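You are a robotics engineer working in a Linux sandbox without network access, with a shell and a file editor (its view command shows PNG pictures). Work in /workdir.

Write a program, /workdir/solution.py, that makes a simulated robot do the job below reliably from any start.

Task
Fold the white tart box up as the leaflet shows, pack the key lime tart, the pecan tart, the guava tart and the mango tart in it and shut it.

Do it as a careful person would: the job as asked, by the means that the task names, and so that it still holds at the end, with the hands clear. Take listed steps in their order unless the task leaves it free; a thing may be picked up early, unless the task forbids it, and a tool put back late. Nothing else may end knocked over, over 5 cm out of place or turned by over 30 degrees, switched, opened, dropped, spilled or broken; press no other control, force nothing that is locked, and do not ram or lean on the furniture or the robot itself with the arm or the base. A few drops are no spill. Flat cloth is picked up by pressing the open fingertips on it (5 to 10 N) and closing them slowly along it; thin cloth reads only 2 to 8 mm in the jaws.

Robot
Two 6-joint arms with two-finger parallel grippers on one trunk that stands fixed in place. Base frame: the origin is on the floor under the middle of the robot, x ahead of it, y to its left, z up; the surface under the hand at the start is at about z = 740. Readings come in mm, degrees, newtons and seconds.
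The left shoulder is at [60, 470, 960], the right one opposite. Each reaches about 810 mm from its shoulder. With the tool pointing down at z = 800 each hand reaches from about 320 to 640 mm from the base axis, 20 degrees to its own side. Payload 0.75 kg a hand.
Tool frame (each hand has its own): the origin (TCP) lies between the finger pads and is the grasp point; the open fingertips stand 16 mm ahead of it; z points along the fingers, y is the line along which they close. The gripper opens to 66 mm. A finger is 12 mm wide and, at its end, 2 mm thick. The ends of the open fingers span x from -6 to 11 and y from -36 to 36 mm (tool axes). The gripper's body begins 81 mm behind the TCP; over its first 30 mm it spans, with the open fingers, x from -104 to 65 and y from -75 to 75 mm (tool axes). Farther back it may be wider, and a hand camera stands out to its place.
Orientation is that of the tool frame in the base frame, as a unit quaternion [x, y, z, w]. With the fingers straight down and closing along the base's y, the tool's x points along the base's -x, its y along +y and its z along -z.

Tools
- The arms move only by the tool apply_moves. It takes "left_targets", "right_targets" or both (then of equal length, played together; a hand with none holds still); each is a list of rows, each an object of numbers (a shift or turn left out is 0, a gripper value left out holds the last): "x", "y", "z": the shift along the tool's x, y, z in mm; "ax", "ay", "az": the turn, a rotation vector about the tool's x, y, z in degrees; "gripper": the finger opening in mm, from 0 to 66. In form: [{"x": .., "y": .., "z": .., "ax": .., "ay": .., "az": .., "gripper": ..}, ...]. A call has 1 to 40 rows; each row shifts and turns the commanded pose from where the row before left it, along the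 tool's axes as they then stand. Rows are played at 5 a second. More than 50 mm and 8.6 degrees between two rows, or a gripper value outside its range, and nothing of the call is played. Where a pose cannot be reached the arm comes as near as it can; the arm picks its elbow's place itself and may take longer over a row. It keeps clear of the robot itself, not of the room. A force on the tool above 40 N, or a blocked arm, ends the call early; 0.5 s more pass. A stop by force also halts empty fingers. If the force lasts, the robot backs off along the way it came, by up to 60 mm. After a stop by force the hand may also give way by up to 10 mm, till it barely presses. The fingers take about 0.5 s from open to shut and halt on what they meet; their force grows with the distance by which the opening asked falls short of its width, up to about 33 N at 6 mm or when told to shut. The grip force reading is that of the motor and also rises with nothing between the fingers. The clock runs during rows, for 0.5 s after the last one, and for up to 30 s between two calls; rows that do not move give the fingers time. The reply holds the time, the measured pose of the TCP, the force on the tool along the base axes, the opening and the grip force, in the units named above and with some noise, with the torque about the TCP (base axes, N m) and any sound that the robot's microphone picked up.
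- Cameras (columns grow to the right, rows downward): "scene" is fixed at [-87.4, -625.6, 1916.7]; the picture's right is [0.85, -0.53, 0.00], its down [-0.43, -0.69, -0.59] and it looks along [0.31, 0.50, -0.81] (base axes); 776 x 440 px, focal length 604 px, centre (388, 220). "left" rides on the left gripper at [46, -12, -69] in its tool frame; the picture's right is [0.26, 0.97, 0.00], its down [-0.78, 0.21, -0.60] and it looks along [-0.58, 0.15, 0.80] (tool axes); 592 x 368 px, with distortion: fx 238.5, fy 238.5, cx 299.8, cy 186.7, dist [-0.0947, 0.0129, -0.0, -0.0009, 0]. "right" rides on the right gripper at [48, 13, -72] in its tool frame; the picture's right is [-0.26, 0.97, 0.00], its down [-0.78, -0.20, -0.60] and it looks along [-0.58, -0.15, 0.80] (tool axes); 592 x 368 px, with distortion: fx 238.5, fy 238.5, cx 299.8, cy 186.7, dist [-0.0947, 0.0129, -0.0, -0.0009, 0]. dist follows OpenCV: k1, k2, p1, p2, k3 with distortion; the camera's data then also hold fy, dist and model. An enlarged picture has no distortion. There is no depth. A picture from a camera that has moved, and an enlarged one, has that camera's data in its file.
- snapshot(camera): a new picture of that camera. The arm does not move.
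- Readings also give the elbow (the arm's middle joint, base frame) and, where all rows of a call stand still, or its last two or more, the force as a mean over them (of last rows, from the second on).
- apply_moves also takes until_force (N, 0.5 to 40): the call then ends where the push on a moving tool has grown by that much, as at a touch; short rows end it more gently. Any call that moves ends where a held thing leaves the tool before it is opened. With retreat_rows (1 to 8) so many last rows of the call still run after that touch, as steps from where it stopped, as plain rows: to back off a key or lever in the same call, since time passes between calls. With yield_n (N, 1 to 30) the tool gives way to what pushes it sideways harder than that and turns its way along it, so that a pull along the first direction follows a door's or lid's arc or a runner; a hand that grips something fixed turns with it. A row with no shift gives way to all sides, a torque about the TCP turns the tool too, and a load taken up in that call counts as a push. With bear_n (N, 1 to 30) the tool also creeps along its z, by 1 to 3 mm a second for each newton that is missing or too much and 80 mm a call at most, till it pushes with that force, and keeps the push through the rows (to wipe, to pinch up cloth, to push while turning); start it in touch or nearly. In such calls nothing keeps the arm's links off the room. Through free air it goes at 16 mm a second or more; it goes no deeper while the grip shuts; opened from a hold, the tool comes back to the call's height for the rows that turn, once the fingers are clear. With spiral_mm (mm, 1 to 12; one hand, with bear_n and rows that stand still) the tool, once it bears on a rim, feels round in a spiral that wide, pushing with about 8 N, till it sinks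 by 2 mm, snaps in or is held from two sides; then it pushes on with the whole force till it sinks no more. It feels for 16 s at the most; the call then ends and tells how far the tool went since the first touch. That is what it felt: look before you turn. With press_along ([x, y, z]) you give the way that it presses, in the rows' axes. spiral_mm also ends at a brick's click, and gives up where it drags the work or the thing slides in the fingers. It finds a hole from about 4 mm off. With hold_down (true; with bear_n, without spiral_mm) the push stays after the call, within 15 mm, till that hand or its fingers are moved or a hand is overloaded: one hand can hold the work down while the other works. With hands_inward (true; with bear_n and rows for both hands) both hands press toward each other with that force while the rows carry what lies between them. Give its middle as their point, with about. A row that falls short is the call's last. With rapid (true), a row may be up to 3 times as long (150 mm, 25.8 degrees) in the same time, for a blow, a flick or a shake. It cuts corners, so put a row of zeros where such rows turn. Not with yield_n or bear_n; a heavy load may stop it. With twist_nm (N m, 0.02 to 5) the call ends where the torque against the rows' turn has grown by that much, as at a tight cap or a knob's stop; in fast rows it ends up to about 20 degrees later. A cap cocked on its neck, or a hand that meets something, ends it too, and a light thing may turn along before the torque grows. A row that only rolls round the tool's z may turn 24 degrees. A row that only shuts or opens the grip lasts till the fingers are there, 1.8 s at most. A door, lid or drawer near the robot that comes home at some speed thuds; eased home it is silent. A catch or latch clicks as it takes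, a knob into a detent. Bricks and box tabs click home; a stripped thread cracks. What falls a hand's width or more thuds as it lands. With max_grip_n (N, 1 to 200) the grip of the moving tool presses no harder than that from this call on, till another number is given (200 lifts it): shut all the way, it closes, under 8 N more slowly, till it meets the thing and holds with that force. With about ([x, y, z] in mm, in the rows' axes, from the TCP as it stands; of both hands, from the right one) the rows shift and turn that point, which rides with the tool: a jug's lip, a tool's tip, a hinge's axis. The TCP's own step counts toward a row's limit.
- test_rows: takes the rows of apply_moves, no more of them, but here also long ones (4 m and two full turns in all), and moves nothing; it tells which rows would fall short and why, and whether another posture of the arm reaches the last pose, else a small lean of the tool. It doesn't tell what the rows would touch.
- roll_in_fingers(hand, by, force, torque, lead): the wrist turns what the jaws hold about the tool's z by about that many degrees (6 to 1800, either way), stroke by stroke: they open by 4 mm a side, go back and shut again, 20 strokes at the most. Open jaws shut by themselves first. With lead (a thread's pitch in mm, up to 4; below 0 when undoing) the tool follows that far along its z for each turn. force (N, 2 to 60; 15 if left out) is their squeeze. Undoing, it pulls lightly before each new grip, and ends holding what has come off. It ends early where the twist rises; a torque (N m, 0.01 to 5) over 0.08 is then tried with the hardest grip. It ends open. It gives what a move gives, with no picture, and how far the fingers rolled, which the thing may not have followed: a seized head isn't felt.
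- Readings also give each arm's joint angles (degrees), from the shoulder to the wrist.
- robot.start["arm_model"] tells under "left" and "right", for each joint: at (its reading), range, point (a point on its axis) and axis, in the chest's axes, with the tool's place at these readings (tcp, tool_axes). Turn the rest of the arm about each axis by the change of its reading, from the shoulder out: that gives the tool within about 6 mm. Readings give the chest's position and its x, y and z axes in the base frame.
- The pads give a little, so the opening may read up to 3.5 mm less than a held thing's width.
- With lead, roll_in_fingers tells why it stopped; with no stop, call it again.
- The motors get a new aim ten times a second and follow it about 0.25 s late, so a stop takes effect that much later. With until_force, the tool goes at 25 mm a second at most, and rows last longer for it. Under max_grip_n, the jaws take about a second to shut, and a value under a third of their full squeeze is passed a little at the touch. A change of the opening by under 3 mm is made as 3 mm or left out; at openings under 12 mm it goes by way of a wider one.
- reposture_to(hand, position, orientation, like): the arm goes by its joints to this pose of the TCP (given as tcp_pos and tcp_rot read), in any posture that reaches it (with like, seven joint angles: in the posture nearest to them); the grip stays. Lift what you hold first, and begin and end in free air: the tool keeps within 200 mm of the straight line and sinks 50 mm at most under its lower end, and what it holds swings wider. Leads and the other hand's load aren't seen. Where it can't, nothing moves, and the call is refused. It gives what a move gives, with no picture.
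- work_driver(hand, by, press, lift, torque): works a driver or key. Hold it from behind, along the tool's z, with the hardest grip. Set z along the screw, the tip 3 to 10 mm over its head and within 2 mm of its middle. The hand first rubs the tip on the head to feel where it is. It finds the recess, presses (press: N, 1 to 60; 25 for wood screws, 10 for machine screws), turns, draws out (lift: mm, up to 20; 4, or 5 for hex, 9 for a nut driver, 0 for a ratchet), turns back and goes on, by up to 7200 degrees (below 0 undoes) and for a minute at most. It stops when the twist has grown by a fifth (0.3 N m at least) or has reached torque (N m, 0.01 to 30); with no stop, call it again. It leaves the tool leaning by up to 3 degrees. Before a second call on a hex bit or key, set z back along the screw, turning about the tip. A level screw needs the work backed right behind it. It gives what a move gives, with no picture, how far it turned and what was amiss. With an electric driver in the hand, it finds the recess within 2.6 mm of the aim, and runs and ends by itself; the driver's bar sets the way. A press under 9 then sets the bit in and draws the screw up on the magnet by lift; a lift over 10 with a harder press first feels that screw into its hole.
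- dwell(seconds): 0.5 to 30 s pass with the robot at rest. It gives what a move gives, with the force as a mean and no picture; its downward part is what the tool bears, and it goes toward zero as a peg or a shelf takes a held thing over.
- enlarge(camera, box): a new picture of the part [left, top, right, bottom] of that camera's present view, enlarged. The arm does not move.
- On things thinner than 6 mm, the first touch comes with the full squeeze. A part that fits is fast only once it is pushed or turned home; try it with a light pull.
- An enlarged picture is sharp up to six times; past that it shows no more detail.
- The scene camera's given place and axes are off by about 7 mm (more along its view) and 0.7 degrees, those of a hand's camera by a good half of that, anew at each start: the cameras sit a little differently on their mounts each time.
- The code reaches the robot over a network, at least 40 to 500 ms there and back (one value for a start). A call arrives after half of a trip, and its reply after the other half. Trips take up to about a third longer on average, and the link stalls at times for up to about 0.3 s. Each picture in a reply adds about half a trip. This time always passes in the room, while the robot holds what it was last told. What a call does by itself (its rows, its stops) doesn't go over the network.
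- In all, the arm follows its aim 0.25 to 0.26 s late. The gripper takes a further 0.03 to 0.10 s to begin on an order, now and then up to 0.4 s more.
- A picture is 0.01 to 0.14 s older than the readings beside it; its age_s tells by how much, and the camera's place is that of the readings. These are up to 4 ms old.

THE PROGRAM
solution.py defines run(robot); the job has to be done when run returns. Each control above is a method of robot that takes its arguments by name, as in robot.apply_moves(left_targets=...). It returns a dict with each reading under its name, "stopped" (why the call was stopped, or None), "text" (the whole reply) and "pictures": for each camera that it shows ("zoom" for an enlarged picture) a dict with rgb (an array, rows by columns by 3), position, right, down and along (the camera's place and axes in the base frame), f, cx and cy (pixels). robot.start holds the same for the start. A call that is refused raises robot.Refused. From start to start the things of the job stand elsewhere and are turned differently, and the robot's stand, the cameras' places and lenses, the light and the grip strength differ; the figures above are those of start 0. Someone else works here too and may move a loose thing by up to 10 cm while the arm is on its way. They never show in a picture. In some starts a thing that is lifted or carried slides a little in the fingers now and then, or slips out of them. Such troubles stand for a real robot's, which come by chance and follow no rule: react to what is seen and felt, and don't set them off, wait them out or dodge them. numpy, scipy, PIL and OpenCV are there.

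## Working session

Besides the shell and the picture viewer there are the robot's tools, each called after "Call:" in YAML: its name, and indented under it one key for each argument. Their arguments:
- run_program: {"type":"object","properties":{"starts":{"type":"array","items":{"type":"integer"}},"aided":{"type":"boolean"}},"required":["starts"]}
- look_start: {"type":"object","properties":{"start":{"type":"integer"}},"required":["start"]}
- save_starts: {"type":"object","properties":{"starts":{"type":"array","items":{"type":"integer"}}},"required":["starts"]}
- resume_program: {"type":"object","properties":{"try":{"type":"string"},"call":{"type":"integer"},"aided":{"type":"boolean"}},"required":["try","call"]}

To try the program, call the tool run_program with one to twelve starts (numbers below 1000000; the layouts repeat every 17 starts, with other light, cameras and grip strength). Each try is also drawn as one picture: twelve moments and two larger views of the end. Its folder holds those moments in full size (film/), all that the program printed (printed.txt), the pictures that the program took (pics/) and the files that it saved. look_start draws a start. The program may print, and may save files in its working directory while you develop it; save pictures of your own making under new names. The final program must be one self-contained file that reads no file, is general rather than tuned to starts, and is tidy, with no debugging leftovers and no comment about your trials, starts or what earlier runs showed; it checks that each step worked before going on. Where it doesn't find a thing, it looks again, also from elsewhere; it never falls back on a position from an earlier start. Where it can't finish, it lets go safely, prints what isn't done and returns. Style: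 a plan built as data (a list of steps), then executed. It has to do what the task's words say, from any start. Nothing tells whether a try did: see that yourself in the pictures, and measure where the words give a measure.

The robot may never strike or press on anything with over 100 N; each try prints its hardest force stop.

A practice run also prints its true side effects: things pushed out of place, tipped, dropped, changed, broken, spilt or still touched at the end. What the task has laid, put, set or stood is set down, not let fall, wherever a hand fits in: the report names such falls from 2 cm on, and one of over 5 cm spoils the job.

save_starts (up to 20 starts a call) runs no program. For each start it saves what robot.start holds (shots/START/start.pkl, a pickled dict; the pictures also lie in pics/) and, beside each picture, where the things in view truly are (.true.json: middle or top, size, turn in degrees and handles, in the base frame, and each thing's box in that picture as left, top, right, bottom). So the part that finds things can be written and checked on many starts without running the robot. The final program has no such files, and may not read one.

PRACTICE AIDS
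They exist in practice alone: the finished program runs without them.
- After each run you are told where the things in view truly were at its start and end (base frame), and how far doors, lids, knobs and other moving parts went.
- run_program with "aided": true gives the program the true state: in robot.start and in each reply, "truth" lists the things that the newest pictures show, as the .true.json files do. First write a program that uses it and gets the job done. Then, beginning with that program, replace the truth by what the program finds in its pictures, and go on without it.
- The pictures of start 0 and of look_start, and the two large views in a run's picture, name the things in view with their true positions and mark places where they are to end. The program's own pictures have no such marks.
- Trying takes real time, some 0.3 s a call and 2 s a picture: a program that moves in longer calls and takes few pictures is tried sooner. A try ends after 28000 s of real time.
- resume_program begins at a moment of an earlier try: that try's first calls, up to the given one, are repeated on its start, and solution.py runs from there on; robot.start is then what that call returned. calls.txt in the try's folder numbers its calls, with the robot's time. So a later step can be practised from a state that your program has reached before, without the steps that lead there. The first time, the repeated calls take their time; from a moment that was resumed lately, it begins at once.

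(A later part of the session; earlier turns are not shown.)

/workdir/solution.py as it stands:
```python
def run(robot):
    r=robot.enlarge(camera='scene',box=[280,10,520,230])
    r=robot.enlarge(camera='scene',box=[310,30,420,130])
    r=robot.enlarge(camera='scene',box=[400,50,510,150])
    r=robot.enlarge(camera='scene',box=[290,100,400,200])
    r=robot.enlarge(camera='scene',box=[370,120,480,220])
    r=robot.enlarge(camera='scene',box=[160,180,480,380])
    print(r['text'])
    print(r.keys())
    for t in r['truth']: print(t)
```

```bash
cd /workdir; ls -R runs; cat runs/002_start13/calls.txt; cat runs/002_start13/printed.txt | head -40
```

```text
runs:
002_start13

runs/002_start13:
calls.txt
film
film.png
pics
printed.txt
solution.py

runs/002_start13/film:
00_0s.png
01_0s.png
02_0s.png
03_0s.png
04_0s.png
05_0s.png
06_4s.png
07_4s.png
08_4s.png
09_4s.png
10_4s.png
11_4s.png

runs/002_start13/pics:
000_left.json
000_left.png
000_right.json
000_right.png
000_scene.json
000_scene.png
001_zoom.json
001_zoom.png
002_zoom.json
002_zoom.png
003_zoom.json
003_zoom.png
004_zoom.json
004_zoom.png
005_zoom.json
005_zoom.png
006_zoom.json
006_zoom.png
1 0.2 s enlarge
2 0.8 s enlarge
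3 1.4 s enlarge
4 2.0 s enlarge
5 2.5 s enlarge
6 3.2 s enlarge
2.20 times; it has an f, cx and cy of its own
dict_keys(['stopped', 'text', '2.20 times; it has an f, cx and cy of its own', 'truth', 'pictures'])
{'name': 'white tart box', 'centre': [410.0, 72.0, 741.0], 'size': [183.0, 163.0, 3.0], 'yaw': -7.0, 'tilt': 0, 'foot_top_z': [740.0, 743.0]}
{'name': 'key lime tart', 'centre': [544.0, -239.0, 754.0], 'size': [51.0, 50.0, 20.0], 'yaw': 113.0, 'tilt': 0, 'foot_top_z': [744.0, 764.0]}
{'name': 'white tart box inside', 'top': [410.0, 74.0, 743.0], 'size': [156.0, 126.0], 'yaw': -7.0}
{'name': 'pecan tart', 'centre': [511.0, -164.0, 754.0], 'size': [51.0, 50.0, 20.0], 'yaw': 138.0, 'tilt': 0, 'foot_top_z': [744.0, 764.0]}
{'name': 'guava tart', 'centre': [469.0, -272.0, 754.0], 'size': [51.0, 50.0, 20.0], 'yaw': 163.0, 'tilt': 0, 'foot_top_z': [744.0, 764.0]}
{'name': 'mango tart', 'centre': [436.0, -196.0, 754.0], 'size': [51.0, 50.0, 20.0], 'yaw': -172.0, 'tilt': 0, 'foot_top_z': [744.0, 764.0]}
{'name': 'small baking tin', 'centre': [490.0, -218.0, 744.0], 'size': [170.0, 170.0, 8.0], 'yaw': 113.0, 'tilt': 0, 'foot_top_z': [740.0, 748.0]}
{'name': 'white tart box left side', 'centre': [292.0, 87.0, 741.0], 'moves': 'turns', 'axis': [0.13, 0.99, 0.0], 'pivot': [319.0, 84.0, 741.0], 'now': 0.0, 'shut_open': [90.0, 0.0]}
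{'name': 'white tart box left front ear', 'centre': [279.0, -20.0, 741.0], 'handles': [[287.0, -44.0, 741.0]], 'moves': 'turns', 'axis': [-0.99, 0.13, 0.0], 'pivot': [282.0, 9.0, 741.0], 'now': -0.0, 'shut_open': [90.0, 0.0]}
{'name': 'white tart box left back ear', 'centre': [306.0, 194.0, 741.0], 'handles': [[319.0, 215.0, 741.0]], 'moves': 'turns', 'axis': [0.99, -0.13, 0.0], 'pivot': [302.0, 165.0, 741.0], 'now': 0.0, 'shut_open': [90.0, 0.0]}
{'name': 'white tart box inner wall', 'centre': [389.0, -94.0, 741.0], 'handles': [[386.0, -112.0, 741.0]], 'moves': 'turns', 'axis': [-0.99, 0.13, 0.0], 'pivot': [392.0, -68.0, 741.0], 'now': -0.0, 'shut_open': [90.0, 0.0]}
{'name': 'white tart box front wall', 'centre': [396.0, -35.0, 741.0], 'moves': 'turns', 'axis': [-0.99, 0.13, 0.0], 'pivot': [399.0, -9.0, 741.0], 'now': -0.0, 'shut_open': [90.0, 0.0]}
{'name': 'white tart box wall top', 'centre': [392.0, -65.0, 741.0], 'moves': 'turns', 'axis': [-0.99, 0.13, 0.0], 'pivot': [393.0, -61.0, 741.0], 'now': -0.0, 'shut_open': [90.0, 0.0]}
{'name': 'white tart box back wall', 'centre': [423.0, 180.0, 741.0], 'moves': 'turns', 'axis': [0.99, -0.13, 0.0], 'pivot': [420.0, 153.0, 741.0], 'now': -0.0, 'shut_open': [90.0, 0.0]}
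{'name': 'white tart box left lid wing', 'centre': [330.0, 299.0, 741.0], 'handles': [[315.0, 313.0, 741.0]], 'moves': 'turns', 'axis': [0.13, 0.99, 0.0], 'pivot': [350.0, 293.0, 741.0], 'now': 0.0, 'shut_open': [90.0, 0.0]}
{'name': 'white tart box right front ear', 'centre': [513.0, -49.0, 741.0], 'handles': [[506.0, -71.0, 741.0]], 'moves': 'turns', 'axis': [-0.99, 0.13, 0.0], 'pivot': [518.0, -20.0, 741.0], 'now': -0.0, 'shut_open': [90.0, 0.0]}
```

View /workdir/runs/002_start13/pics/001_zoom.png

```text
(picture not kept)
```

View /workdir/runs/002_start13/pics/002_zoom.png

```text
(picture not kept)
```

View /workdir/runs/002_start13/pics/003_zoom.png

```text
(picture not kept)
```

View /workdir/runs/002_start13/pics/006_zoom.png

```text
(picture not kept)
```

View /workdir/runs/002_start13/film.png

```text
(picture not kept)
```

View /workdir/runs/002_start13/pics/004_zoom.png

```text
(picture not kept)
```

View /workdir/runs/002_start13/pics/005_zoom.png

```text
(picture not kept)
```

```bash
cd /workdir; python3 - <<'E'
import json,glob,pickle, numpy as np
parts={}
for i in range(17):
    T={}
    for c in ('scene','left','right'):
        for t in json.load(open(f'shots/{i}/pics/000_{c}.true.json'))['things']: T[t['name']]=t
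    s=pickle.load(open(f'shots/{i}/start.pkl','rb'))
    b=T['white tart box']; ins=T['white tart box inside']
    tin=T.get('small baking tin',{})
    print(i,b['centre'],b['yaw'],'tin',tin.get('centre'),tin.get('yaw'),'sc',s['pictures']['scene']['position'],s['pictures']['scene']['f'], s['pictures']['left']['f'],s['pictures']['right']['f'])
    a=np.radians(b['yaw']); R=np.array([[np.cos(a),-np.sin(a),0],[np.sin(a),np.cos(a),0],[0,0,1]])
    o=np.array(ins['top'])
    for n,t in T.items():
        if n.startswith('white'):
            d=parts.setdefault(n,{})
            for k in ('centre','pivot'):
                if k in t: d.setdefault(k,[]).append(R.T@(np.array(t[k])-o))
            if 'handles' in t: d.setdefault('h',[]).append(R.T@(np.array(t['handles'][0])-o))
            if 'axis' in t: d.setdefault('axis',[]).append(R.T@np.array(t['axis']))
            if 'shut_open' in t: d.setdefault('so',[]).append(t['shut_open'])
for n,d in parts.items():
    print(n,{k:(len(v),np.round(np.mean(v,0),1).tolist()) for k,v in d.items()})
E
```

```text
0 [299.0, 94.0, 741.0] -17.0 tin [337.0, -301.0, 744.0] 12.0 sc [ -87.4 -625.6 1916.7] 604.4 238.5 238.5
1 [334.0, 127.0, 741.0] -12.0 tin [470.0, -213.0, 744.0] -94.0 sc [  37.8  744.4 1390.8] 527.6 238.5 238.5
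2 [295.0, 148.0, 741.0] 10.0 tin [439.0, -277.0, 744.0] 34.0 sc [ 145.6  830.7 1420.8] 465.6 238.5 238.5
3 [311.0, 51.0, 741.0] 20.0 tin [345.0, -303.0, 744.0] 90.0 sc [ 205.5  743.1 1437.3] 492.3 238.5 238.5
4 [425.0, 145.0, 741.0] -8.0 tin [410.0, -357.0, 744.0] 149.0 sc [-294.   818.1 1722. ] 604.4 238.5 238.5
5 [361.0, 247.0, 741.0] 9.0 tin [374.0, -107.0, 744.0] -137.0 sc [-461.3 -852.8 1888.3] 604.4 238.5 238.5
6 [417.0, 76.0, 741.0] 1.0 tin [476.0, -229.0, 744.0] 166.0 sc [-222.   496.9 1367. ] 604.4 238.5 238.5
7 [312.0, 229.0, 741.0] 13.0 tin [394.0, -147.0, 744.0] 96.0 sc [ 118.5  792.  1551.3] 516.2 238.5 238.5
8 [410.0, 143.0, 741.0] -167.0 tin [505.0, -332.0, 744.0] 82.0 sc [ 238.1  702.4 1380.8] 434.0 238.5 238.5
9 [428.0, 91.0, 741.0] 15.0 tin [454.0, -327.0, 744.0] 30.0 sc [-385.5 -888.2 2087. ] 604.4 238.5 238.5
10 [302.0, 131.0, 741.0] -21.0 tin [453.0, -293.0, 744.0] 97.0 sc [  46.9 -775.5 1841.5] 604.4 238.5 238.5
11 [301.0, 155.0, 741.0] -10.0 tin [464.0, -158.0, 744.0] -62.0 sc [ 287.1  934.2 1266.9] 487.6 238.5 238.5
12 [319.0, 135.0, 741.0] 11.0 tin None None sc [ 110.2  822.4 1398.9] 468.3 238.5 238.5
13 [410.0, 72.0, 741.0] -7.0 tin [490.0, -218.0, 744.0] 113.0 sc [-179.3 -437.9 1337.9] 604.4 238.5 238.5
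14 [502.0, 264.0, 741.0] 3.0 tin [363.0, -33.0, 744.0] -111.0 sc [ -69.8 1364.4 1988.3] 604.4 238.5 238.5
15 [333.0, 292.0, 741.0] -155.0 tin [351.0, -193.0, 744.0] 126.0 sc [-491.9 1240.9 1821.9] 604.4 238.5 238.5
16 [417.0, 365.0, 741.0] 17.0 tin [427.0, -82.0, 744.0] -61.0 sc [ 158.5  941.6 1526.4] 400.9 238.5 238.5
white tart box {'centre': (17, [-0.3, -1.8, -2.0])}
white tart box inside {}
white tart box front wall {'centre': (17, [-0.1, -110.0, -2.0]), 'pivot': (17, [-0.0, -83.2, -2.0]), 'axis': (17, [-1.0, -0.0, 0.0]), 'so': (17, [90.0, 0.0])}
white tart box wall top {'centre': (16, [-0.0, -140.0, -2.0]), 'pivot': (16, [-0.0, -136.2, -2.0]), 'axis': (16, [-1.0, -0.0, 0.0]), 'so': (16, [90.0, 0.0])}
white tart box inner wall {'centre': (15, [-0.1, -169.3, -2.0]), 'pivot': (15, [-0.0, -143.1, -2.0]), 'h': (15, [-0.1, -187.5, -2.0]), 'axis': (15, [-1.0, -0.0, 0.0]), 'so': (15, [90.0, 0.0])}
white tart box right front ear {'centre': (15, [118.0, -109.2, -2.0]), 'pivot': (15, [118.7, -79.7, -2.0]), 'h': (15, [113.7, -131.8, -2.0]), 'axis': (15, [-1.0, 0.0, 0.0]), 'so': (15, [90.0, 0.0])}
white tart box right side {'centre': (14, [118.0, -1.5, -2.0]), 'pivot': (14, [91.2, -1.7, -2.0]), 'axis': (14, [0.0, -1.0, 0.0]), 'so': (14, [90.0, 0.0])}
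white tart box left side {'centre': (16, [-118.4, -1.8, -2.0]), 'pivot': (16, [-91.5, -1.7, -2.0]), 'axis': (16, [0.0, 1.0, 0.0]), 'so': (16, [90.0, 0.0])}
white tart box back wall {'centre': (17, [-0.3, 106.7, -2.0]), 'pivot': (17, [-0.1, 79.8, -2.0]), 'axis': (17, [1.0, 0.0, 0.0]), 'so': (17, [90.0, 0.0])}
white tart box left back ear {'centre': (13, [-118.2, 105.7, -2.0]), 'pivot': (13, [-118.9, 76.4, -2.0]), 'h': (13, [-107.6, 128.3, -2.0]), 'axis': (13, [1.0, -0.0, 0.0]), 'so': (13, [90.0, 0.0])}
white tart box lid {'centre': (4, [-0.7, 209.5, -2.0]), 'pivot': (4, [-0.3, 132.9, -2.0]), 'axis': (4, [1.0, 0.0, 0.0]), 'so': (4, [90.0, 0.0])}
white tart box left front ear {'centre': (13, [-118.0, -109.5, -2.0]), 'pivot': (13, [-118.9, -80.3, -2.0]), 'h': (13, [-107.4, -132.0, -2.0]), 'axis': (13, [-1.0, -0.0, 0.0]), 'so': (13, [90.0, 0.0])}
white tart box right back ear {'centre': (7, [118.1, 105.4, -2.0]), 'pivot': (7, [118.8, 76.4, -2.0]), 'h': (7, [113.8, 128.2, -2.0]), 'axis': (7, [1.0, -0.0, 0.0]), 'so': (7, [90.0, 0.0])}
white tart box lid flap {'centre': (2, [0.1, 307.7, -2.0]), 'pivot': (2, [0.1, 286.0, -2.0]), 'h': (2, [0.1, 323.1, -2.0]), 'axis': (2, [1.0, 0.0, 0.0]), 'so': (2, [90.0, 0.0])}
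white tart box right lid wing {'centre': (2, [107.3, 212.9, -2.0]), 'pivot': (2, [86.9, 209.3, -2.0]), 'h': (2, [123.8, 225.3, -2.0]), 'axis': (2, [0.0, -1.0, 0.0]), 'so': (2, [90.0, 0.0])}
white tart box left lid wing {'centre': (3, [-107.3, 212.9, -2.0]), 'pivot': (3, [-86.6, 209.7, -2.0]), 'h': (3, [-123.7, 225.2, -2.0]), 'axis': (3, [0.0, 1.0, 0.0]), 'so': (3, [90.0, 0.0])}
```

```bash
mkdir -p /workdir/dev; cd /workdir; cat > dev/lib0.py <<'E'
import numpy as np, time, pickle, os
from scipy.spatial.transform import Rotation as Rot, Slerp
np.set_printoptions(precision=1, suppress=True, linewidth=160)
def unit(v):
    v=np.asarray(v,float); return v/np.linalg.norm(v)
def rot(axis,deg):
    return Rot.from_rotvec(unit(axis)*np.radians(deg)).as_matrix()
DOWN=np.diag([-1.,1,-1])
def frame(z,y):
    z=unit(z); y=np.asarray(y,float); y=unit(y-z*(y@z)); return np.column_stack([np.cross(y,z),y,z])
def angle(Ra,Rb): return np.degrees(Rot.from_matrix(Ra.T@Rb).magnitude())
class Dev:
    def __init__(s,robot):
        s.r=robot; s.last=robot.start; s.n=0
        s.cmd={h:s.meas(h) for h in ('left','right')}
        s.T={}
        s.note(robot.start)
    def note(s,r):
        for t in r.get('truth',[]) or []: s.T[t['name'].replace('white tart box ','')]=t
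    def meas(s,h):
        return np.array(s.last[h+'_tcp_pos'],float),Rot.from_quat(s.last[h+'_tcp_rot']).as_matrix()
    def rows(s,h,poses,step=30,turn=7):
        p,R=s.cmd[h]; out=[]
        for pose in poses:
            q,Q=np.array(pose[0],float),pose[1] if pose[1] is not None else R
            g=pose[2] if len(pose)>2 else None
            n=max(1,int(np.ceil(max(np.linalg.norm(q-p)/step,angle(R,Q)/turn))))
            rv=Rot.from_matrix(R.T@Q).as_rotvec()/n
            d=(q-p)/n
            for i in range(n):
                l=R.T@d; a=np.degrees(rv)
                row=dict(x=l[0],y=l[1],z=l[2],ax=a[0],ay=a[1],az=a[2])
                row={k:float(v) for k,v in row.items()}
                if g is not None: row['gripper']=float(g)
                p=p+d; R=R@Rot.from_rotvec(rv).as_matrix()
                out.append((row,(p,R)))
        return out
    def go(s,left=None,right=None,step=30,turn=7,quiet=False,**kw):
        P={h:s.rows(h,v,step,turn) for h,v in (('left',left),('right',right)) if v}
        n=max(len(v) for v in P.values())
        for h,v in P.items():
            while len(v)<n: v.append((dict(x=0.),v[-1][1]))
        for i in range(0,n,40):
            r=s.r.apply_moves(**{h+'_targets':[a for a,b in v[i:i+40]] for h,v in P.items()},**kw)
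            s.last=r; s.note(r); s.n+=1
            for h,v in P.items(): s.cmd[h]=v[i:i+40][-1][1]
            if r['stopped']:
                print('STOP',r['stopped'])
                for h in P: s.cmd[h]=s.meas(h)
                break
        if not quiet: s.show(P)
        return r
    def show(s,hs=('left','right')):
        for h in hs:
            p,R=s.meas(h); c,C=s.cmd[h]
            print(f"#{s.n} t={s.last['time']} {h} p={p} p-c={p-c} dR={np.degrees(Rot.from_matrix(R@C.T).as_rotvec())} F={s.last[h+'_force']} w={s.last[h+'_width']}")
E
cat dev/lib0.py > solution.py; cat >> solution.py <<'E'
def run(robot):
    print(os.getcwd(), os.path.exists('/workdir/dev/lib0.py'), type(robot), [a for a in dir(robot)])
    d=Dev(robot)
    t=time.time()
    r=d.go(left=[([400,150,900],DOWN)],right=[([400,-150,900],DOWN)])
    print(time.time()-t); print(r['text']); print(r.keys(), type(r['pictures']), r['pictures'].keys())
    for k in range(3):
        t=time.time()
        r=d.go(left=[([400,150,900],DOWN)],right=[([400,-150,900],DOWN)])
        print(time.time()-t)
    r=d.go(left=[([350,100,860],DOWN,0)])
    print(r['pictures'].keys())
    r=d.go(left=[([330,100,860],DOWN,30)])
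    r=d.go(left=[([332,100,860],DOWN,66)])
    r=d.go(left=[([334,100,860],DOWN)])
    r=d.go(left=[([336,100,860],DOWN)])
    r=d.go(left=[([338,100,860],DOWN)])
    r=d.go(left=[([400,100,800],DOWN,0)])
    r=d.go(left=[([400,100,740],DOWN,0)],until_force=5)
    print(r['text'])
    r=robot.dwell(seconds=1); print(r['text'])
    r=d.go(left=[(d.cmd['left'][0]+[0,0,20],None)])
    r=robot.test_rows(left_targets=[dict(x=-600)]); print(r)
E
```

```text
(no output)
```

Call:
run_program:
  starts: [13]
  aided: true

```text
start 13: the program ran to its end; ended at 21 s after 15 calls; force stops 0; side effects: none; picture: runs/003_start13/film.png
truly, at the start (base frame, mm): white tart box middle [410.0, 72.0, 741.0], turned -7.0 degrees; key lime tart middle [544.0, -239.0, 754.0], turned 113.0 degrees; white tart box inside top [410.0, 74.0, 743.0], turned -7.0 degrees; pecan tart middle [511.0, -164.0, 754.0], turned 138.0 degrees; guava tart middle [469.0, -272.0, 754.0], turned 163.0 degrees; mango tart middle [436.0, -196.0, 754.0], turned -172.0 degrees; small baking tin middle [490.0, -218.0, 744.0], turned 113.0 degrees; white tart box left side middle [292.0, 87.0, 741.0], turned to 0.0 degrees (shut 90.0, open 0.0); white tart box left front ear middle [279.0, -20.0, 741.0], turned to -0.0 degrees (shut 90.0, open 0.0); white tart box left back ear middle [306.0, 194.0, 741.0], turned to 0.0 degrees (shut 90.0, open 0.0); white tart box inner wall middle [389.0, -94.0, 741.0], turned to -0.0 degrees (shut 90.0, open 0.0); white tart box front wall middle [396.0, -35.0, 741.0], turned to -0.0 degrees (shut 90.0, open 0.0); white tart box wall top middle [392.0, -65.0, 741.0], turned to -0.0 degrees (shut 90.0, open 0.0); white tart box back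 wall middle [423.0, 180.0, 741.0], turned to -0.0 degrees (shut 90.0, open 0.0); white tart box left lid wing middle [330.0, 299.0, 741.0], turned to 0.0 degrees (shut 90.0, open 0.0); white tart box right front ear middle [513.0, -49.0, 741.0], turned to -0.0 degrees (shut 90.0, open 0.0)
truly, at the end (base frame, mm): white tart box middle [410.0, 72.0, 742.0], turned -7.0 degrees; key lime tart middle [544.0, -239.0, 754.0], turned 113.0 degrees; white tart box inside top [410.0, 74.0, 743.0], turned -7.0 degrees; pecan tart middle [511.0, -164.0, 754.0], turned 138.0 degrees; guava tart middle [469.0, -272.0, 754.0], turned 163.0 degrees; mango tart middle [436.0, -196.0, 754.0], turned -172.0 degrees; white tart box back wall middle [423.0, 179.0, 742.0], turned to -0.0 degrees (shut 90.0, open 0.0); white tart box left side middle [293.0, 87.0, 742.0], turned to 0.0 degrees (shut 90.0, open 0.0); white tart box left back ear middle [306.0, 193.0, 742.0], turned to 0.0 degrees (shut 90.0, open 0.0); white tart box right side middle [527.0, 57.0, 742.0], turned to 0.0 degrees (shut 90.0, open 0.0); white tart box front wall middle [396.0, -36.0, 742.0], turned to 0.0 degrees (shut 90.0, open 0.0); white tart box right back ear middle [540.0, 164.0, 742.0], turned to 0.0 degrees (shut 90.0, open 0.0); white tart box wall top middle [393.0, -65.0, 742.0], turned to -0.0 degrees (shut 90.0, open 0.0); white tart box inner wall middle [389.0, -94.0, 742.0], turned to -0.0 degrees (shut 90.0, open 0.0); white tart box left front ear middle [279.0, -20.0, 742.0], turned to 0.0 degrees (shut 90.0, open 0.0); white tart box lid middle [436.0, 281.0, 741.0], turned to 0.0 degrees (shut 90.0, open 0.0)
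truly, parts that move: white tart box left side turns from 90 (shut) to 0 (open) degrees: 0 at the start, 0 to 0 on the way, 0 at the end; white tart box left front ear turns from 90 (shut) to 0 (open) degrees: -0 at the start, -0 to -0 on the way, 0 at the end; white tart box left back ear turns from 90 (shut) to 0 (open) degrees: 0 at the start, 0 to 0 on the way, 0 at the end; white tart box inner wall turns from 90 (shut) to 0 (open) degrees: -0 at the start, -0 to -0 on the way, -0 at the end; white tart box front wall turns from 90 (shut) to 0 (open) degrees: -0 at the start, -0 to -0 on the way, 0 at the end; white tart box wall top turns from 90 (shut) to 0 (open) degrees: -0 at the start, -0 to -0 on the way, -0 at the end; white tart box back wall turns from 90 (shut) to 0 (open) degrees: -0 at the start, -0 to -0 on the way, -0 at the end; white tart box left lid wing turns from 90 (shut) to 0 (open) degrees: 0 at the start, 0 to 0 on the way, 0 at the end
'size': [156.0, 126.0], 'yaw': -7.0}, {'name': 'pecan tart', 'centre': [511.0, -164.0, 754.0], 'size': [51.0, 50.0, 20.0], 'yaw': 138.0, 'tilt': 0, 'foot_top_z': [744.0, 764.0]}, {'name': 'guava tart', 'centre': [469.0, -272.0, 754.0], 'size': [51.0, 50.0, 20.0], 'yaw': 163.0, 'tilt': 0, 'foot_top_z': [744.0, 764.0]}, {'name': 'mango tart', 'centre': [436.0, -196.0, 754.0], 'size': [51.0, 50.0, 20.0], 'yaw': -172.0, 'tilt': 0, 'foot_top_z': [744.0, 764.0]}, {'name': 'white tart box back wall', 'centre': [423.0, 179.0, 742.0], 'moves': 'turns', 'axis': [0.99, -0.13, 0.0], 'pivot': [420.0, 153.0, 742.0], 'now': -0.0, 'shut_open': [90.0, 0.0]}, {'name': 'white tart box left side', 'centre': [293.0, 87.0, 742.0], 'moves': 'turns', 'axis': [0.13, 0.99, 0.0], 'pivot': [319.0, 83.0, 742.0], 'now': 0.0, 'shut_open':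 [90.0, 0.0]}, {'name': 'white tart box left back ear', 'centre': [306.0, 193.0, 742.0], 'handles': [[320.0, 215.0, 742.0]], 'moves': 'turns', 'axis': [0.99, -0.13, 0.0], 'pivot': [302.0, 164.0, 742.0], 'now': 0.0, 'shut_open': [90.0, 0.0]}, {'name': 'white tart box right side', 'centre': [527.0, 57.0, 742.0], 'moves': 'turns', 'axis': [-0.13, -0.99, 0.0], 'pivot': [501.0, 60.0, 742.0], 'now': 0.0, 'shut_open': [90.0, 0.0]}, {'name': 'white tart box front wall', 'centre': [396.0, -36.0, 742.0], 'moves': 'turns', 'axis': [-0.99, 0.13, 0.0], 'pivot': [400.0, -9.0, 741.0], 'now': 0.0, 'shut_open': [90.0, 0.0]}, {'name': 'white tart box right back ear', 'centre': [540.0, 164.0, 742.0], 'handles': [[539.0, 187.0, 742.0]], 'moves': 'turns', 'axis': [0.99, -0.13, 0.0], 'pivot': [537.0, 135.0, 742.0], 'now': 0.0, 'shut_open': [90.0, 0.0]}, {'name': 'white tart box wall top', 'centre': [393.0, -65.0, 742.0], 'moves': 'turns', 'axis': [-0.99, 0.13, 0.0], 'pivot': [393.0, -62.0, 742.0], 'now': -0.0, 'shut_open': [90.0, 0.0]}, {'name': 'white tart box inner wall', 'centre': [389.0, -94.0, 742.0], 'handles': [[387.0, -112.0, 742.0]], 'moves': 'turns', 'axis': [-0.99, 0.13, 0.0], 'pivot': [392.0, -68.0, 742.0], 'now': -0.0, 'shut_open': [90.0, 0.0]}, {'name': 'white tart box left front ear', 'centre': [279.0, -20.0, 742.0], 'handles': [[287.0, -44.0, 742.0]], 'moves': 'turns', 'axis': [-0.99, 0.13, 0.0], 'pivot': [282.0, 9.0, 742.0], 'now': 0.0, 'shut_open': [90.0, 0.0]}, {'name': 'white tart box lid', 'centre': [436.0, 281.0, 741.0], 'moves': 'turns', 'axis': [0.99, -0.13, 0.0], 'pivot': [427.0, 205.0, 741.0], 'now': 0.0, 'shut_open': [90.0, 0.0]}], 'pictures': {}}
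```

```bash
cd /workdir; d=$(ls -d runs/* | tail -1); cat $d/printed.txt | cut -c1-600; cat $d/calls.txt; ls $d $d/pics
```

```text
/workdir/runs/003_start13 True <class '__main__.Robot'> ['Refused', '__class__', '__delattr__', '__dict__', '__dir__', '__doc__', '__eq__', '__firstlineno__', '__format__', '__ge__', '__getattr__', '__getattribute__', '__getstate__', '__gt__', '__hash__', '__init__', '__init_subclass__', '__le__', '__lt__', '__module__', '__ne__', '__new__', '__reduce__', '__reduce_ex__', '__repr__', '__setattr__', '__sizeof__', '__static_attributes__', '__str__', '__subclasshook__', '__weakref__', '_answer', '_n', 'start']
#1 t=2.1 left p=[400.1 147.5 907.5] p-c=[ 0.1 -2.5  7.5] dR=[-0.7 -0.2  0.1] F=[1.2, -1.8, 2.3] w=65.9
#1 t=2.1 right p=[ 399.5 -154.1  903. ] p-c=[-0.5 -4.1  3. ] dR=[-0.2  0.1  0.2] F=[-6.1, -6.2, -0.4] w=65.9
1.4744646549224854
time: 2.1
left_tcp_pos: [400.1, 147.5, 907.5]
left_tcp_rot: [-0.001, 1.0, -0.006, 0.002]
left_force: [1.2, -1.8, 2.3]
left_moment: [0.14, 0.12, 0.01]
left_width: 65.9
left_gripper_force: 0.1
left_joint angles: [43.3, 25.5, 0.0, 83.6, 0.4, 70.3, 43.3]
left_elbow: [192.9, 345.2, 1205.0]
right_tcp_pos: [399.5, -154.1, 903.0]
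right_tcp_rot: [-0.002, 1.0, -0.002, -0.001]
right_force: [-6.1, -6.2, -0.4]
right_moment: [-0.1, 0.17, -0.02]
right_width: 65.9
right_gripper_force: 0.1
right_joint angles: [42.9, 25.4, 0.0, 84.6, 0.0, 70.3, 42.7]
right_elbow: [194.0, -346.1, 1205.1]
left joints allow a turn about the tool's z of: [210.0, -130.0]
right joints allow a turn about the tool's z of: [130.0, -210.0]
chest position: [-0.0, 0.0, 959.9]
chest axes: [[1.0, 0.0, 0.0], [0.0, 1.0, 0.0], [0.0, 0.0, 1.0]]
dict_keys(['stopped', 'text', 'time', 'left_tcp_pos', 'left_tcp_rot', 'left_force', 'left_moment', 'left_width', 'left_gripper_force', 'left_joint angles', 'left_elbow', 'right_tcp_pos', 'right_tcp_rot', 'right_force', 'right_moment', 'right_width', 'right_gripper_force', 'right_joint angles', 'right_elbow', "left joints allow a turn about the tool's z of", "right joints allow a turn about the tool's z of", 'chest position', 'chest axes', 'truth', 'pictures']) <class 'dict'> dict_keys([])
#2 t=3.2 left p=[401.  148.3 906.2] p-c=[ 1.  -1.7  6.2] dR=[-0.7 -0.3 -0.1] F=[1.2, -1.6, 3.8] w=65.9
#2 t=3.2 right p=[ 400.3 -153.2  903.4] p-c=[ 0.3 -3.2  3.4] dR=[-0.1  0.   0.3] F=[-6.3, -4.9, 0.2] w=65.9
0.6068785190582275
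#3 t=4.3 left p=[400.9 148.5 905.8] p-c=[ 0.9 -1.5  5.8] dR=[-0.7 -0.3 -0.1] F=[0.9, -1.5, 2.2] w=65.9
#3 t=4.3 right p=[ 400.5 -152.9  903.5] p-c=[ 0.5 -2.9  3.5] dR=[-0.1  0.   0.3] F=[-4.8, -5.7, 0.1] w=65.9
0.6300568580627441
#4 t=5.4 left p=[400.5 148.7 905.4] p-c=[ 0.5 -1.3  5.4] dR=[-0.7 -0.2 -0.1] F=[1.2, -1.0, 2.3] w=65.9
#4 t=5.4 right p=[ 400.7 -152.7  903.6] p-c=[ 0.7 -2.7  3.6] dR=[ 0.  -0.1  0.3] F=[-4.5, -5.3, -0.5] w=65.9
0.6314747333526611
#5 t=6.9 left p=[352.7  99.7 869.4] p-c=[ 2.7 -0.3  9.4] dR=[-1.  -0.3  0.1] F=[1.9, -2.1, 3.0] w=0.0
dict_keys([])
#6 t=8.6 left p=[331.  102.6 851.8] p-c=[ 1.   2.6 -8.2] dR=[0.7 0.9 0.2] F=[6.6, -8.2, -1.4] w=30.0
#7 t=9.7 left p=[331.  102.5 851.9] p-c=[-1.   2.5 -8.1] dR=[0.6 0.9 0.1] F=[0.4, -1.3, -1.3] w=65.9
#8 t=10.8 left p=[331.1 102.4 852.2] p-c=[-2.9  2.4 -7.8] dR=[0.6 0.8 0.1] F=[-2.4, 2.6, -2.7] w=65.9
#9 t=11.9 left p=[332.  102.4 852.8] p-c=[-4.   2.4 -7.2] dR=[0.5 0.8 0.1] F=[-3.2, 3.0, -2.6] w=65.9
#10 t=13.0 left p=[334.8 101.8 854.7] p-c=[-3.2  1.8 -5.3] dR=[0.3 0.6 0.1] F=[-3.4, 4.1, -2.0] w=65.9
#11 t=14.5 left p=[397.   99.3 804.5] p-c=[-3.  -0.7  4.5] dR=[-0.   0.5 -0. ] F=[-7.0, 6.8, 1.2] w=0.0
STOP stopped in row 2 (left hand): the force on the tool changed by as much as was asked; the commanded pose now lies on the row's line, as far along as the tool got
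#12 t=17.9 left p=[402.2  96.1 758.8] p-c=[0. 0. 0.] dR=[0. 0. 0.] F=[0.1, -0.2, 0.6] w=0.0
time: 17.9
left_tcp_pos: [402.2, 96.1, 758.8]
left_tcp_rot: [0.0, 1.0, -0.006, 0.001]
left_force: [0.1, -0.2, 0.6]
left_moment: [-0.09, -0.12, -0.02]
left_width: 0.0
left_gripper_force: 25.8
left_joint angles: [47.4, 45.7, 0.0, 78.4, 0.6, 55.3, 47.0]
left_elbow: [234.2, 280.9, 1126.9]
right_tcp_pos: [401.7, -151.6, 903.2]
right_tcp_rot: [-0.003, 1.0, 0.0, 0.003]
right_force: [2.3, 1.3, 0.7]
right_moment: [-0.06, 0.16, 0.01]
right_width: 65.9
right_gripper_force: 0.1
right_joint angles: [43.1, 25.8, 0.0, 83.9, -0.1, 70.1, 42.7]
right_elbow: [193.9, -344.1, 1204.0]
left joints allow a turn about the tool's z of: [220.0, -120.0]
chest position: [-0.0, 0.0, 959.9]
chest axes: [[1.0, 0.0, 0.0], [0.0, 1.0, 0.0], [0.0, 0.0, 1.0]]
stopped in row 2 (left hand): the force on the tool changed by as much as was asked; the commanded pose now lies on the row's line, as far along as the tool got
time: 19.8
left_tcp_pos: [402.1, 96.1, 758.9]
left_tcp_rot: [0.0, 1.0, -0.006, 0.001]
left_force: [0.0, -1.0, 0.2]
left_mean force: [-0.02, -0.52, 0.52]
left_moment: [0.01, -0.07, -0.03]
left_width: 0.0
left_gripper_force: 25.7
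left_joint angles: [47.3, 45.7, 0.0, 78.4, 0.6, 55.4, 46.9]
left_elbow: [234.2, 280.9, 1126.9]
right_tcp_pos: [401.7, -151.6, 903.1]
right_tcp_rot: [-0.003, 1.0, 0.0, 0.003]
right_force: [1.1, 1.7, 0.4]
right_mean force: [1.03, 1.14, 0.56]
right_moment: [-0.09, 0.15, -0.01]
right_width: 65.9
right_gripper_force: 0.0
right_joint angles: [43.1, 25.8, 0.0, 84.0, -0.1, 70.1, 42.7]
right_elbow: [193.9, -344.1, 1204.0]
chest position: [-0.0, 0.0, 959.9]
chest axes: [[1.0, 0.0, 0.0], [0.0, 1.0, 0.0], [0.0, 0.0, 1.0]]
#13 t=20.9 left p=[398.6 100.  763. ] p-c=[ -3.6   3.9 -15.8] dR=[ 1.   1.  -0.1] F=[1.9, -2.3, -3.3] w=0.0
{'stopped': None, 'text': 'left hand would fall short: row 1 (row 1: joint 2 at its end (1 is at the shoulder); short by 469.0 mm and 0.0 degrees; no clear posture reaches the last pose from here)', 'left hand would fall short': 'row 1 (row 1: joint 2 at its end (1 is at the shoulder); short by 469.0 mm and 0.0 degrees; no clear posture reaches the last pose from here)', 'truth': [{'name': 'white tart box', 'centre': [410.0, 72.0, 742.0], 'size': [183.0, 163.0, 3.0], 'yaw': -7.0, 'tilt': 0, 'foot_top_z': [740.0, 743.0]}, {'name': 'key lime tart', 'centre': [544.0, -239.0, 754.0], 'size': [51.0
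1 2.1 s apply_moves
2 3.2 s apply_moves
3 4.3 s apply_moves
4 5.4 s apply_moves
5 6.9 s apply_moves
6 8.6 s apply_moves
7 9.7 s apply_moves
8 10.8 s apply_moves
9 11.9 s apply_moves
10 13.0 s apply_moves
11 14.5 s apply_moves
12 17.9 s apply_moves
13 19.8 s dwell
14 20.9 s apply_moves
15 21.3 s test_rows
runs/003_start13:
calls.txt
film
film.png
pics
printed.txt
solution.py

runs/003_start13/pics:
000_left.json
000_left.png
000_right.json
000_right.png
000_scene.json
000_scene.png
```

```bash
cd /workdir; cat dev/lib0.py > solution.py; cat >> solution.py <<'E'
def run(robot):
    d=Dev(robot)
    d.go(left=[([250,450,1050],DOWN)],right=[([250,-450,1050],DOWN)])
    for box in ([170,185,350,290],[300,200,480,305],[200,260,380,365],[300,280,480,380]):
        robot.enlarge(camera='scene',box=box)
    Rl=rot([0,1,0],25)@DOWN
    for p in ([400,200,930],[400,30,930],[400,330,880]):
        d.go(left=[(p,Rl)])
        robot.dwell(seconds=1)
        robot.snapshot(camera='left')
        robot.enlarge(camera='left',box=[150,40,450,230])
    d.go(left=[([400,100,820],DOWN,0)])
    robot.snapshot(camera='left')
    robot.snapshot(camera='scene')
    d.go(left=[([330,80,900],frame([1,-1.2,0],[0,0,1]),66)],right=[([480,-100,900],frame([0.5,1,-0.0],[1,0,0]),66)])
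    robot.enlarge(camera='scene',box=[200,60,520,260])
E
```

```text
(no output)
```

Call:
run_program:
  starts: [13]

```text
start 13: the program ran to its end; ended at 33 s after 22 calls; force stops 0; side effects: none; picture: runs/004_start13/film.png
truly, at the start (base frame, mm): white tart box middle [410.0, 72.0, 741.0], turned -7.0 degrees; key lime tart middle [544.0, -239.0, 754.0], turned 113.0 degrees; white tart box inside top [410.0, 74.0, 743.0], turned -7.0 degrees; pecan tart middle [511.0, -164.0, 754.0], turned 138.0 degrees; guava tart middle [469.0, -272.0, 754.0], turned 163.0 degrees; mango tart middle [436.0, -196.0, 754.0], turned -172.0 degrees; small baking tin middle [490.0, -218.0, 744.0], turned 113.0 degrees; white tart box left side middle [292.0, 87.0, 741.0], turned to 0.0 degrees (shut 90.0, open 0.0); white tart box left front ear middle [279.0, -20.0, 741.0], turned to -0.0 degrees (shut 90.0, open 0.0); white tart box left back ear middle [306.0, 194.0, 741.0], turned to 0.0 degrees (shut 90.0, open 0.0); white tart box inner wall middle [389.0, -94.0, 741.0], turned to -0.0 degrees (shut 90.0, open 0.0); white tart box front wall middle [396.0, -35.0, 741.0], turned to -0.0 degrees (shut 90.0, open 0.0); white tart box wall top middle [392.0, -65.0, 741.0], turned to -0.0 degrees (shut 90.0, open 0.0); white tart box back wall middle [423.0, 180.0, 741.0], turned to -0.0 degrees (shut 90.0, open 0.0); white tart box left lid wing middle [330.0, 299.0, 741.0], turned to 0.0 degrees (shut 90.0, open 0.0); white tart box right front ear middle [513.0, -49.0, 741.0], turned to -0.0 degrees (shut 90.0, open 0.0)
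truly, at the end (base frame, mm): white tart box middle [410.0, 72.0, 741.0], turned -7.0 degrees; key lime tart middle [544.0, -239.0, 754.0], turned 113.0 degrees; white tart box inside top [410.0, 74.0, 743.0], turned -7.0 degrees; pecan tart middle [511.0, -164.0, 754.0], turned 138.0 degrees; guava tart middle [469.0, -272.0, 754.0], turned 163.0 degrees; mango tart middle [436.0, -196.0, 754.0], turned -172.0 degrees; white tart box right front ear middle [513.0, -49.0, 741.0], turned to -0.0 degrees (shut 90.0, open 0.0); white tart box left side middle [292.0, 87.0, 741.0], turned to 0.0 degrees (shut 90.0, open 0.0); white tart box left back ear middle [306.0, 194.0, 741.0], turned to 0.0 degrees (shut 90.0, open 0.0); white tart box inner wall middle [389.0, -94.0, 741.0], turned to -0.0 degrees (shut 90.0, open 0.0); white tart box back wall middle [423.0, 180.0, 741.0], turned to -0.0 degrees (shut 90.0, open 0.0); white tart box wall top middle [392.0, -65.0, 741.0], turned to -0.0 degrees (shut 90.0, open 0.0); small baking tin middle [490.0, -218.0, 744.0], turned 113.0 degrees; white tart box front wall middle [396.0, -35.0, 741.0], turned to -0.0 degrees (shut 90.0, open 0.0); white tart box left front ear middle [279.0, -20.0, 741.0], turned to -0.0 degrees (shut 90.0, open 0.0); white tart box right side middle [527.0, 57.0, 741.0], turned to 0.0 degrees (shut 90.0, open 0.0)
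truly, parts that move: white tart box left side turns from 90 (shut) to 0 (open) degrees: 0 at the start, 0 to 0 on the way, 0 at the end; white tart box left front ear turns from 90 (shut) to 0 (open) degrees: -0 at the start, -0 to -0 on the way, -0 at the end; white tart box left back ear turns from 90 (shut) to 0 (open) degrees: 0 at the start, 0 to 0 on the way, 0 at the end; white tart box inner wall turns from 90 (shut) to 0 (open) degrees: -0 at the start, -0 to -0 on the way, -0 at the end; white tart box front wall turns from 90 (shut) to 0 (open) degrees: -0 at the start, -0 to -0 on the way, -0 at the end; white tart box wall top turns from 90 (shut) to 0 (open) degrees: -0 at the start, -0 to -0 on the way, -0 at the end; white tart box back wall turns from 90 (shut) to 0 (open) degrees: -0 at the start, -0 to -0 on the way, -0 at the end; white tart box left lid wing turns from 90 (shut) to 0 (open) degrees: 0 at the start, 0 to 0 on the way, 0 at the end
#1 t=3.3 left p=[ 251.3  447.5 1049.4] p-c=[ 1.3 -2.5 -0.6] dR=[-0.7  0.2 -0.1] F=[5.3, -1.1, 1.9] w=65.9
#1 t=3.3 right p=[ 253.5 -451.2 1048.1] p-c=[ 3.5 -1.2 -1.9] dR=[0.5 0.  0. ] F=[5.2, 0.7, 2.5] w=65.9
#2 t=9.0 left p=[399.1 200.  934.8] p-c=[-0.9  0.   4.8] dR=[-0.6 -0.2  0.1] F=[-9.3, 6.2, -1.1] w=65.9
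#3 t=14.0 left p=[403.7  68.8 933. ] p-c=[ 3.7 38.8  3. ] dR=[-0.2 -0.2  0. ] F=[-3.0, 2.8, 2.0] w=65.9
#4 t=20.2 left p=[398.5 364.8 871. ] p-c=[-1.5 34.8 -9. ] dR=[-0.6  1.6  0. ] F=[9.6, -1.6, -0.5] w=65.9
#5 t=25.7 left p=[398.6 140.5 824.1] p-c=[-1.4 40.5  4.1] dR=[-0.3  0.5  0.1] F=[-6.4, 5.0, 0.8] w=0.0
#6 t=32.3 left p=[330.7 114.9 908.1] p-c=[ 0.7 34.9  8.1] dR=[-0.9 -0.2  0.1] F=[1.5, -2.1, 4.3] w=65.9
#6 t=32.3 right p=[ 479.3 -101.   900.6] p-c=[-0.7 -1.   0.6] dR=[-0.3  0.2 -0.1] F=[-5.4, -3.0, 3.9] w=65.9
```

```bash
cd /workdir; d=$(ls -d runs/* | tail -1); cat $d/printed.txt | cut -c1-300; ls $d/pics | grep png; cat $d/pics/006_zoom.json
cat > dev/mont.py <<'E'
import sys
from PIL import Image
# usage: mont.py out cols scale files...
out,cols,sc=sys.argv[1],int(sys.argv[2]),float(sys.argv[3])
ims=[Image.open(f).convert('RGB') for f in sys.argv[4:]]
ims=[i.resize((int(i.width*sc),int(i.height*sc)),Image.LANCZOS) for i in ims]
w=max(i.width for i in ims);h=max(i.height for i in ims)
M=Image.new('RGB',(w*cols,h*((len(ims)+cols-1)//cols)))
for j,im in enumerate(ims): M.paste(im,((j%cols)*w,(j//cols)*h))
M.save(out)
E
python3 dev/mont.py /tmp/a.png 2 1 $(ls $d/pics/*.png | tail -9)
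```

```text
#1 t=3.3 left p=[ 251.3  447.5 1049.4] p-c=[ 1.3 -2.5 -0.6] dR=[-0.7  0.2 -0.1] F=[5.3, -1.1, 1.9] w=65.9
#1 t=3.3 right p=[ 253.5 -451.2 1048.1] p-c=[ 3.5 -1.2 -1.9] dR=[0.5 0.  0. ] F=[5.2, 0.7, 2.5] w=65.9
#2 t=9.0 left p=[399.1 200.  934.8] p-c=[-0.9  0.   4.8] dR=[-0.6 -0.2  0.1] F=[-9.3, 6.2, -1.1] w=65.9
#3 t=14.0 left p=[403.7  68.8 933. ] p-c=[ 3.7 38.8  3. ] dR=[-0.2 -0.2  0. ] F=[-3.0, 2.8, 2.0] w=65.9
#4 t=20.2 left p=[398.5 364.8 871. ] p-c=[-1.5 34.8 -9. ] dR=[-0.6  1.6  0. ] F=[9.6, -1.6, -0.5] w=65.9
#5 t=25.7 left p=[398.6 140.5 824.1] p-c=[-1.4 40.5  4.1] dR=[-0.3  0.5  0.1] F=[-6.4, 5.0, 0.8] w=0.0
#6 t=32.3 left p=[330.7 114.9 908.1] p-c=[ 0.7 34.9  8.1] dR=[-0.9 -0.2  0.1] F=[1.5, -2.1, 4.3] w=65.9
#6 t=32.3 right p=[ 479.3 -101.   900.6] p-c=[-0.7 -1.   0.6] dR=[-0.3  0.2 -0.1] F=[-5.4, -3.0, 3.9] w=65.9
000_left.png
000_right.png
000_scene.png
002_zoom.png
003_zoom.png
004_zoom.png
005_zoom.png
010_left.png
011_zoom.png
014_left.png
016_zoom.png
020_left.png
021_zoom.png
023_left.png
024_scene.png
027_zoom.pngcat: runs/004_start13/pics/006_zoom.json: No such file or directory
```

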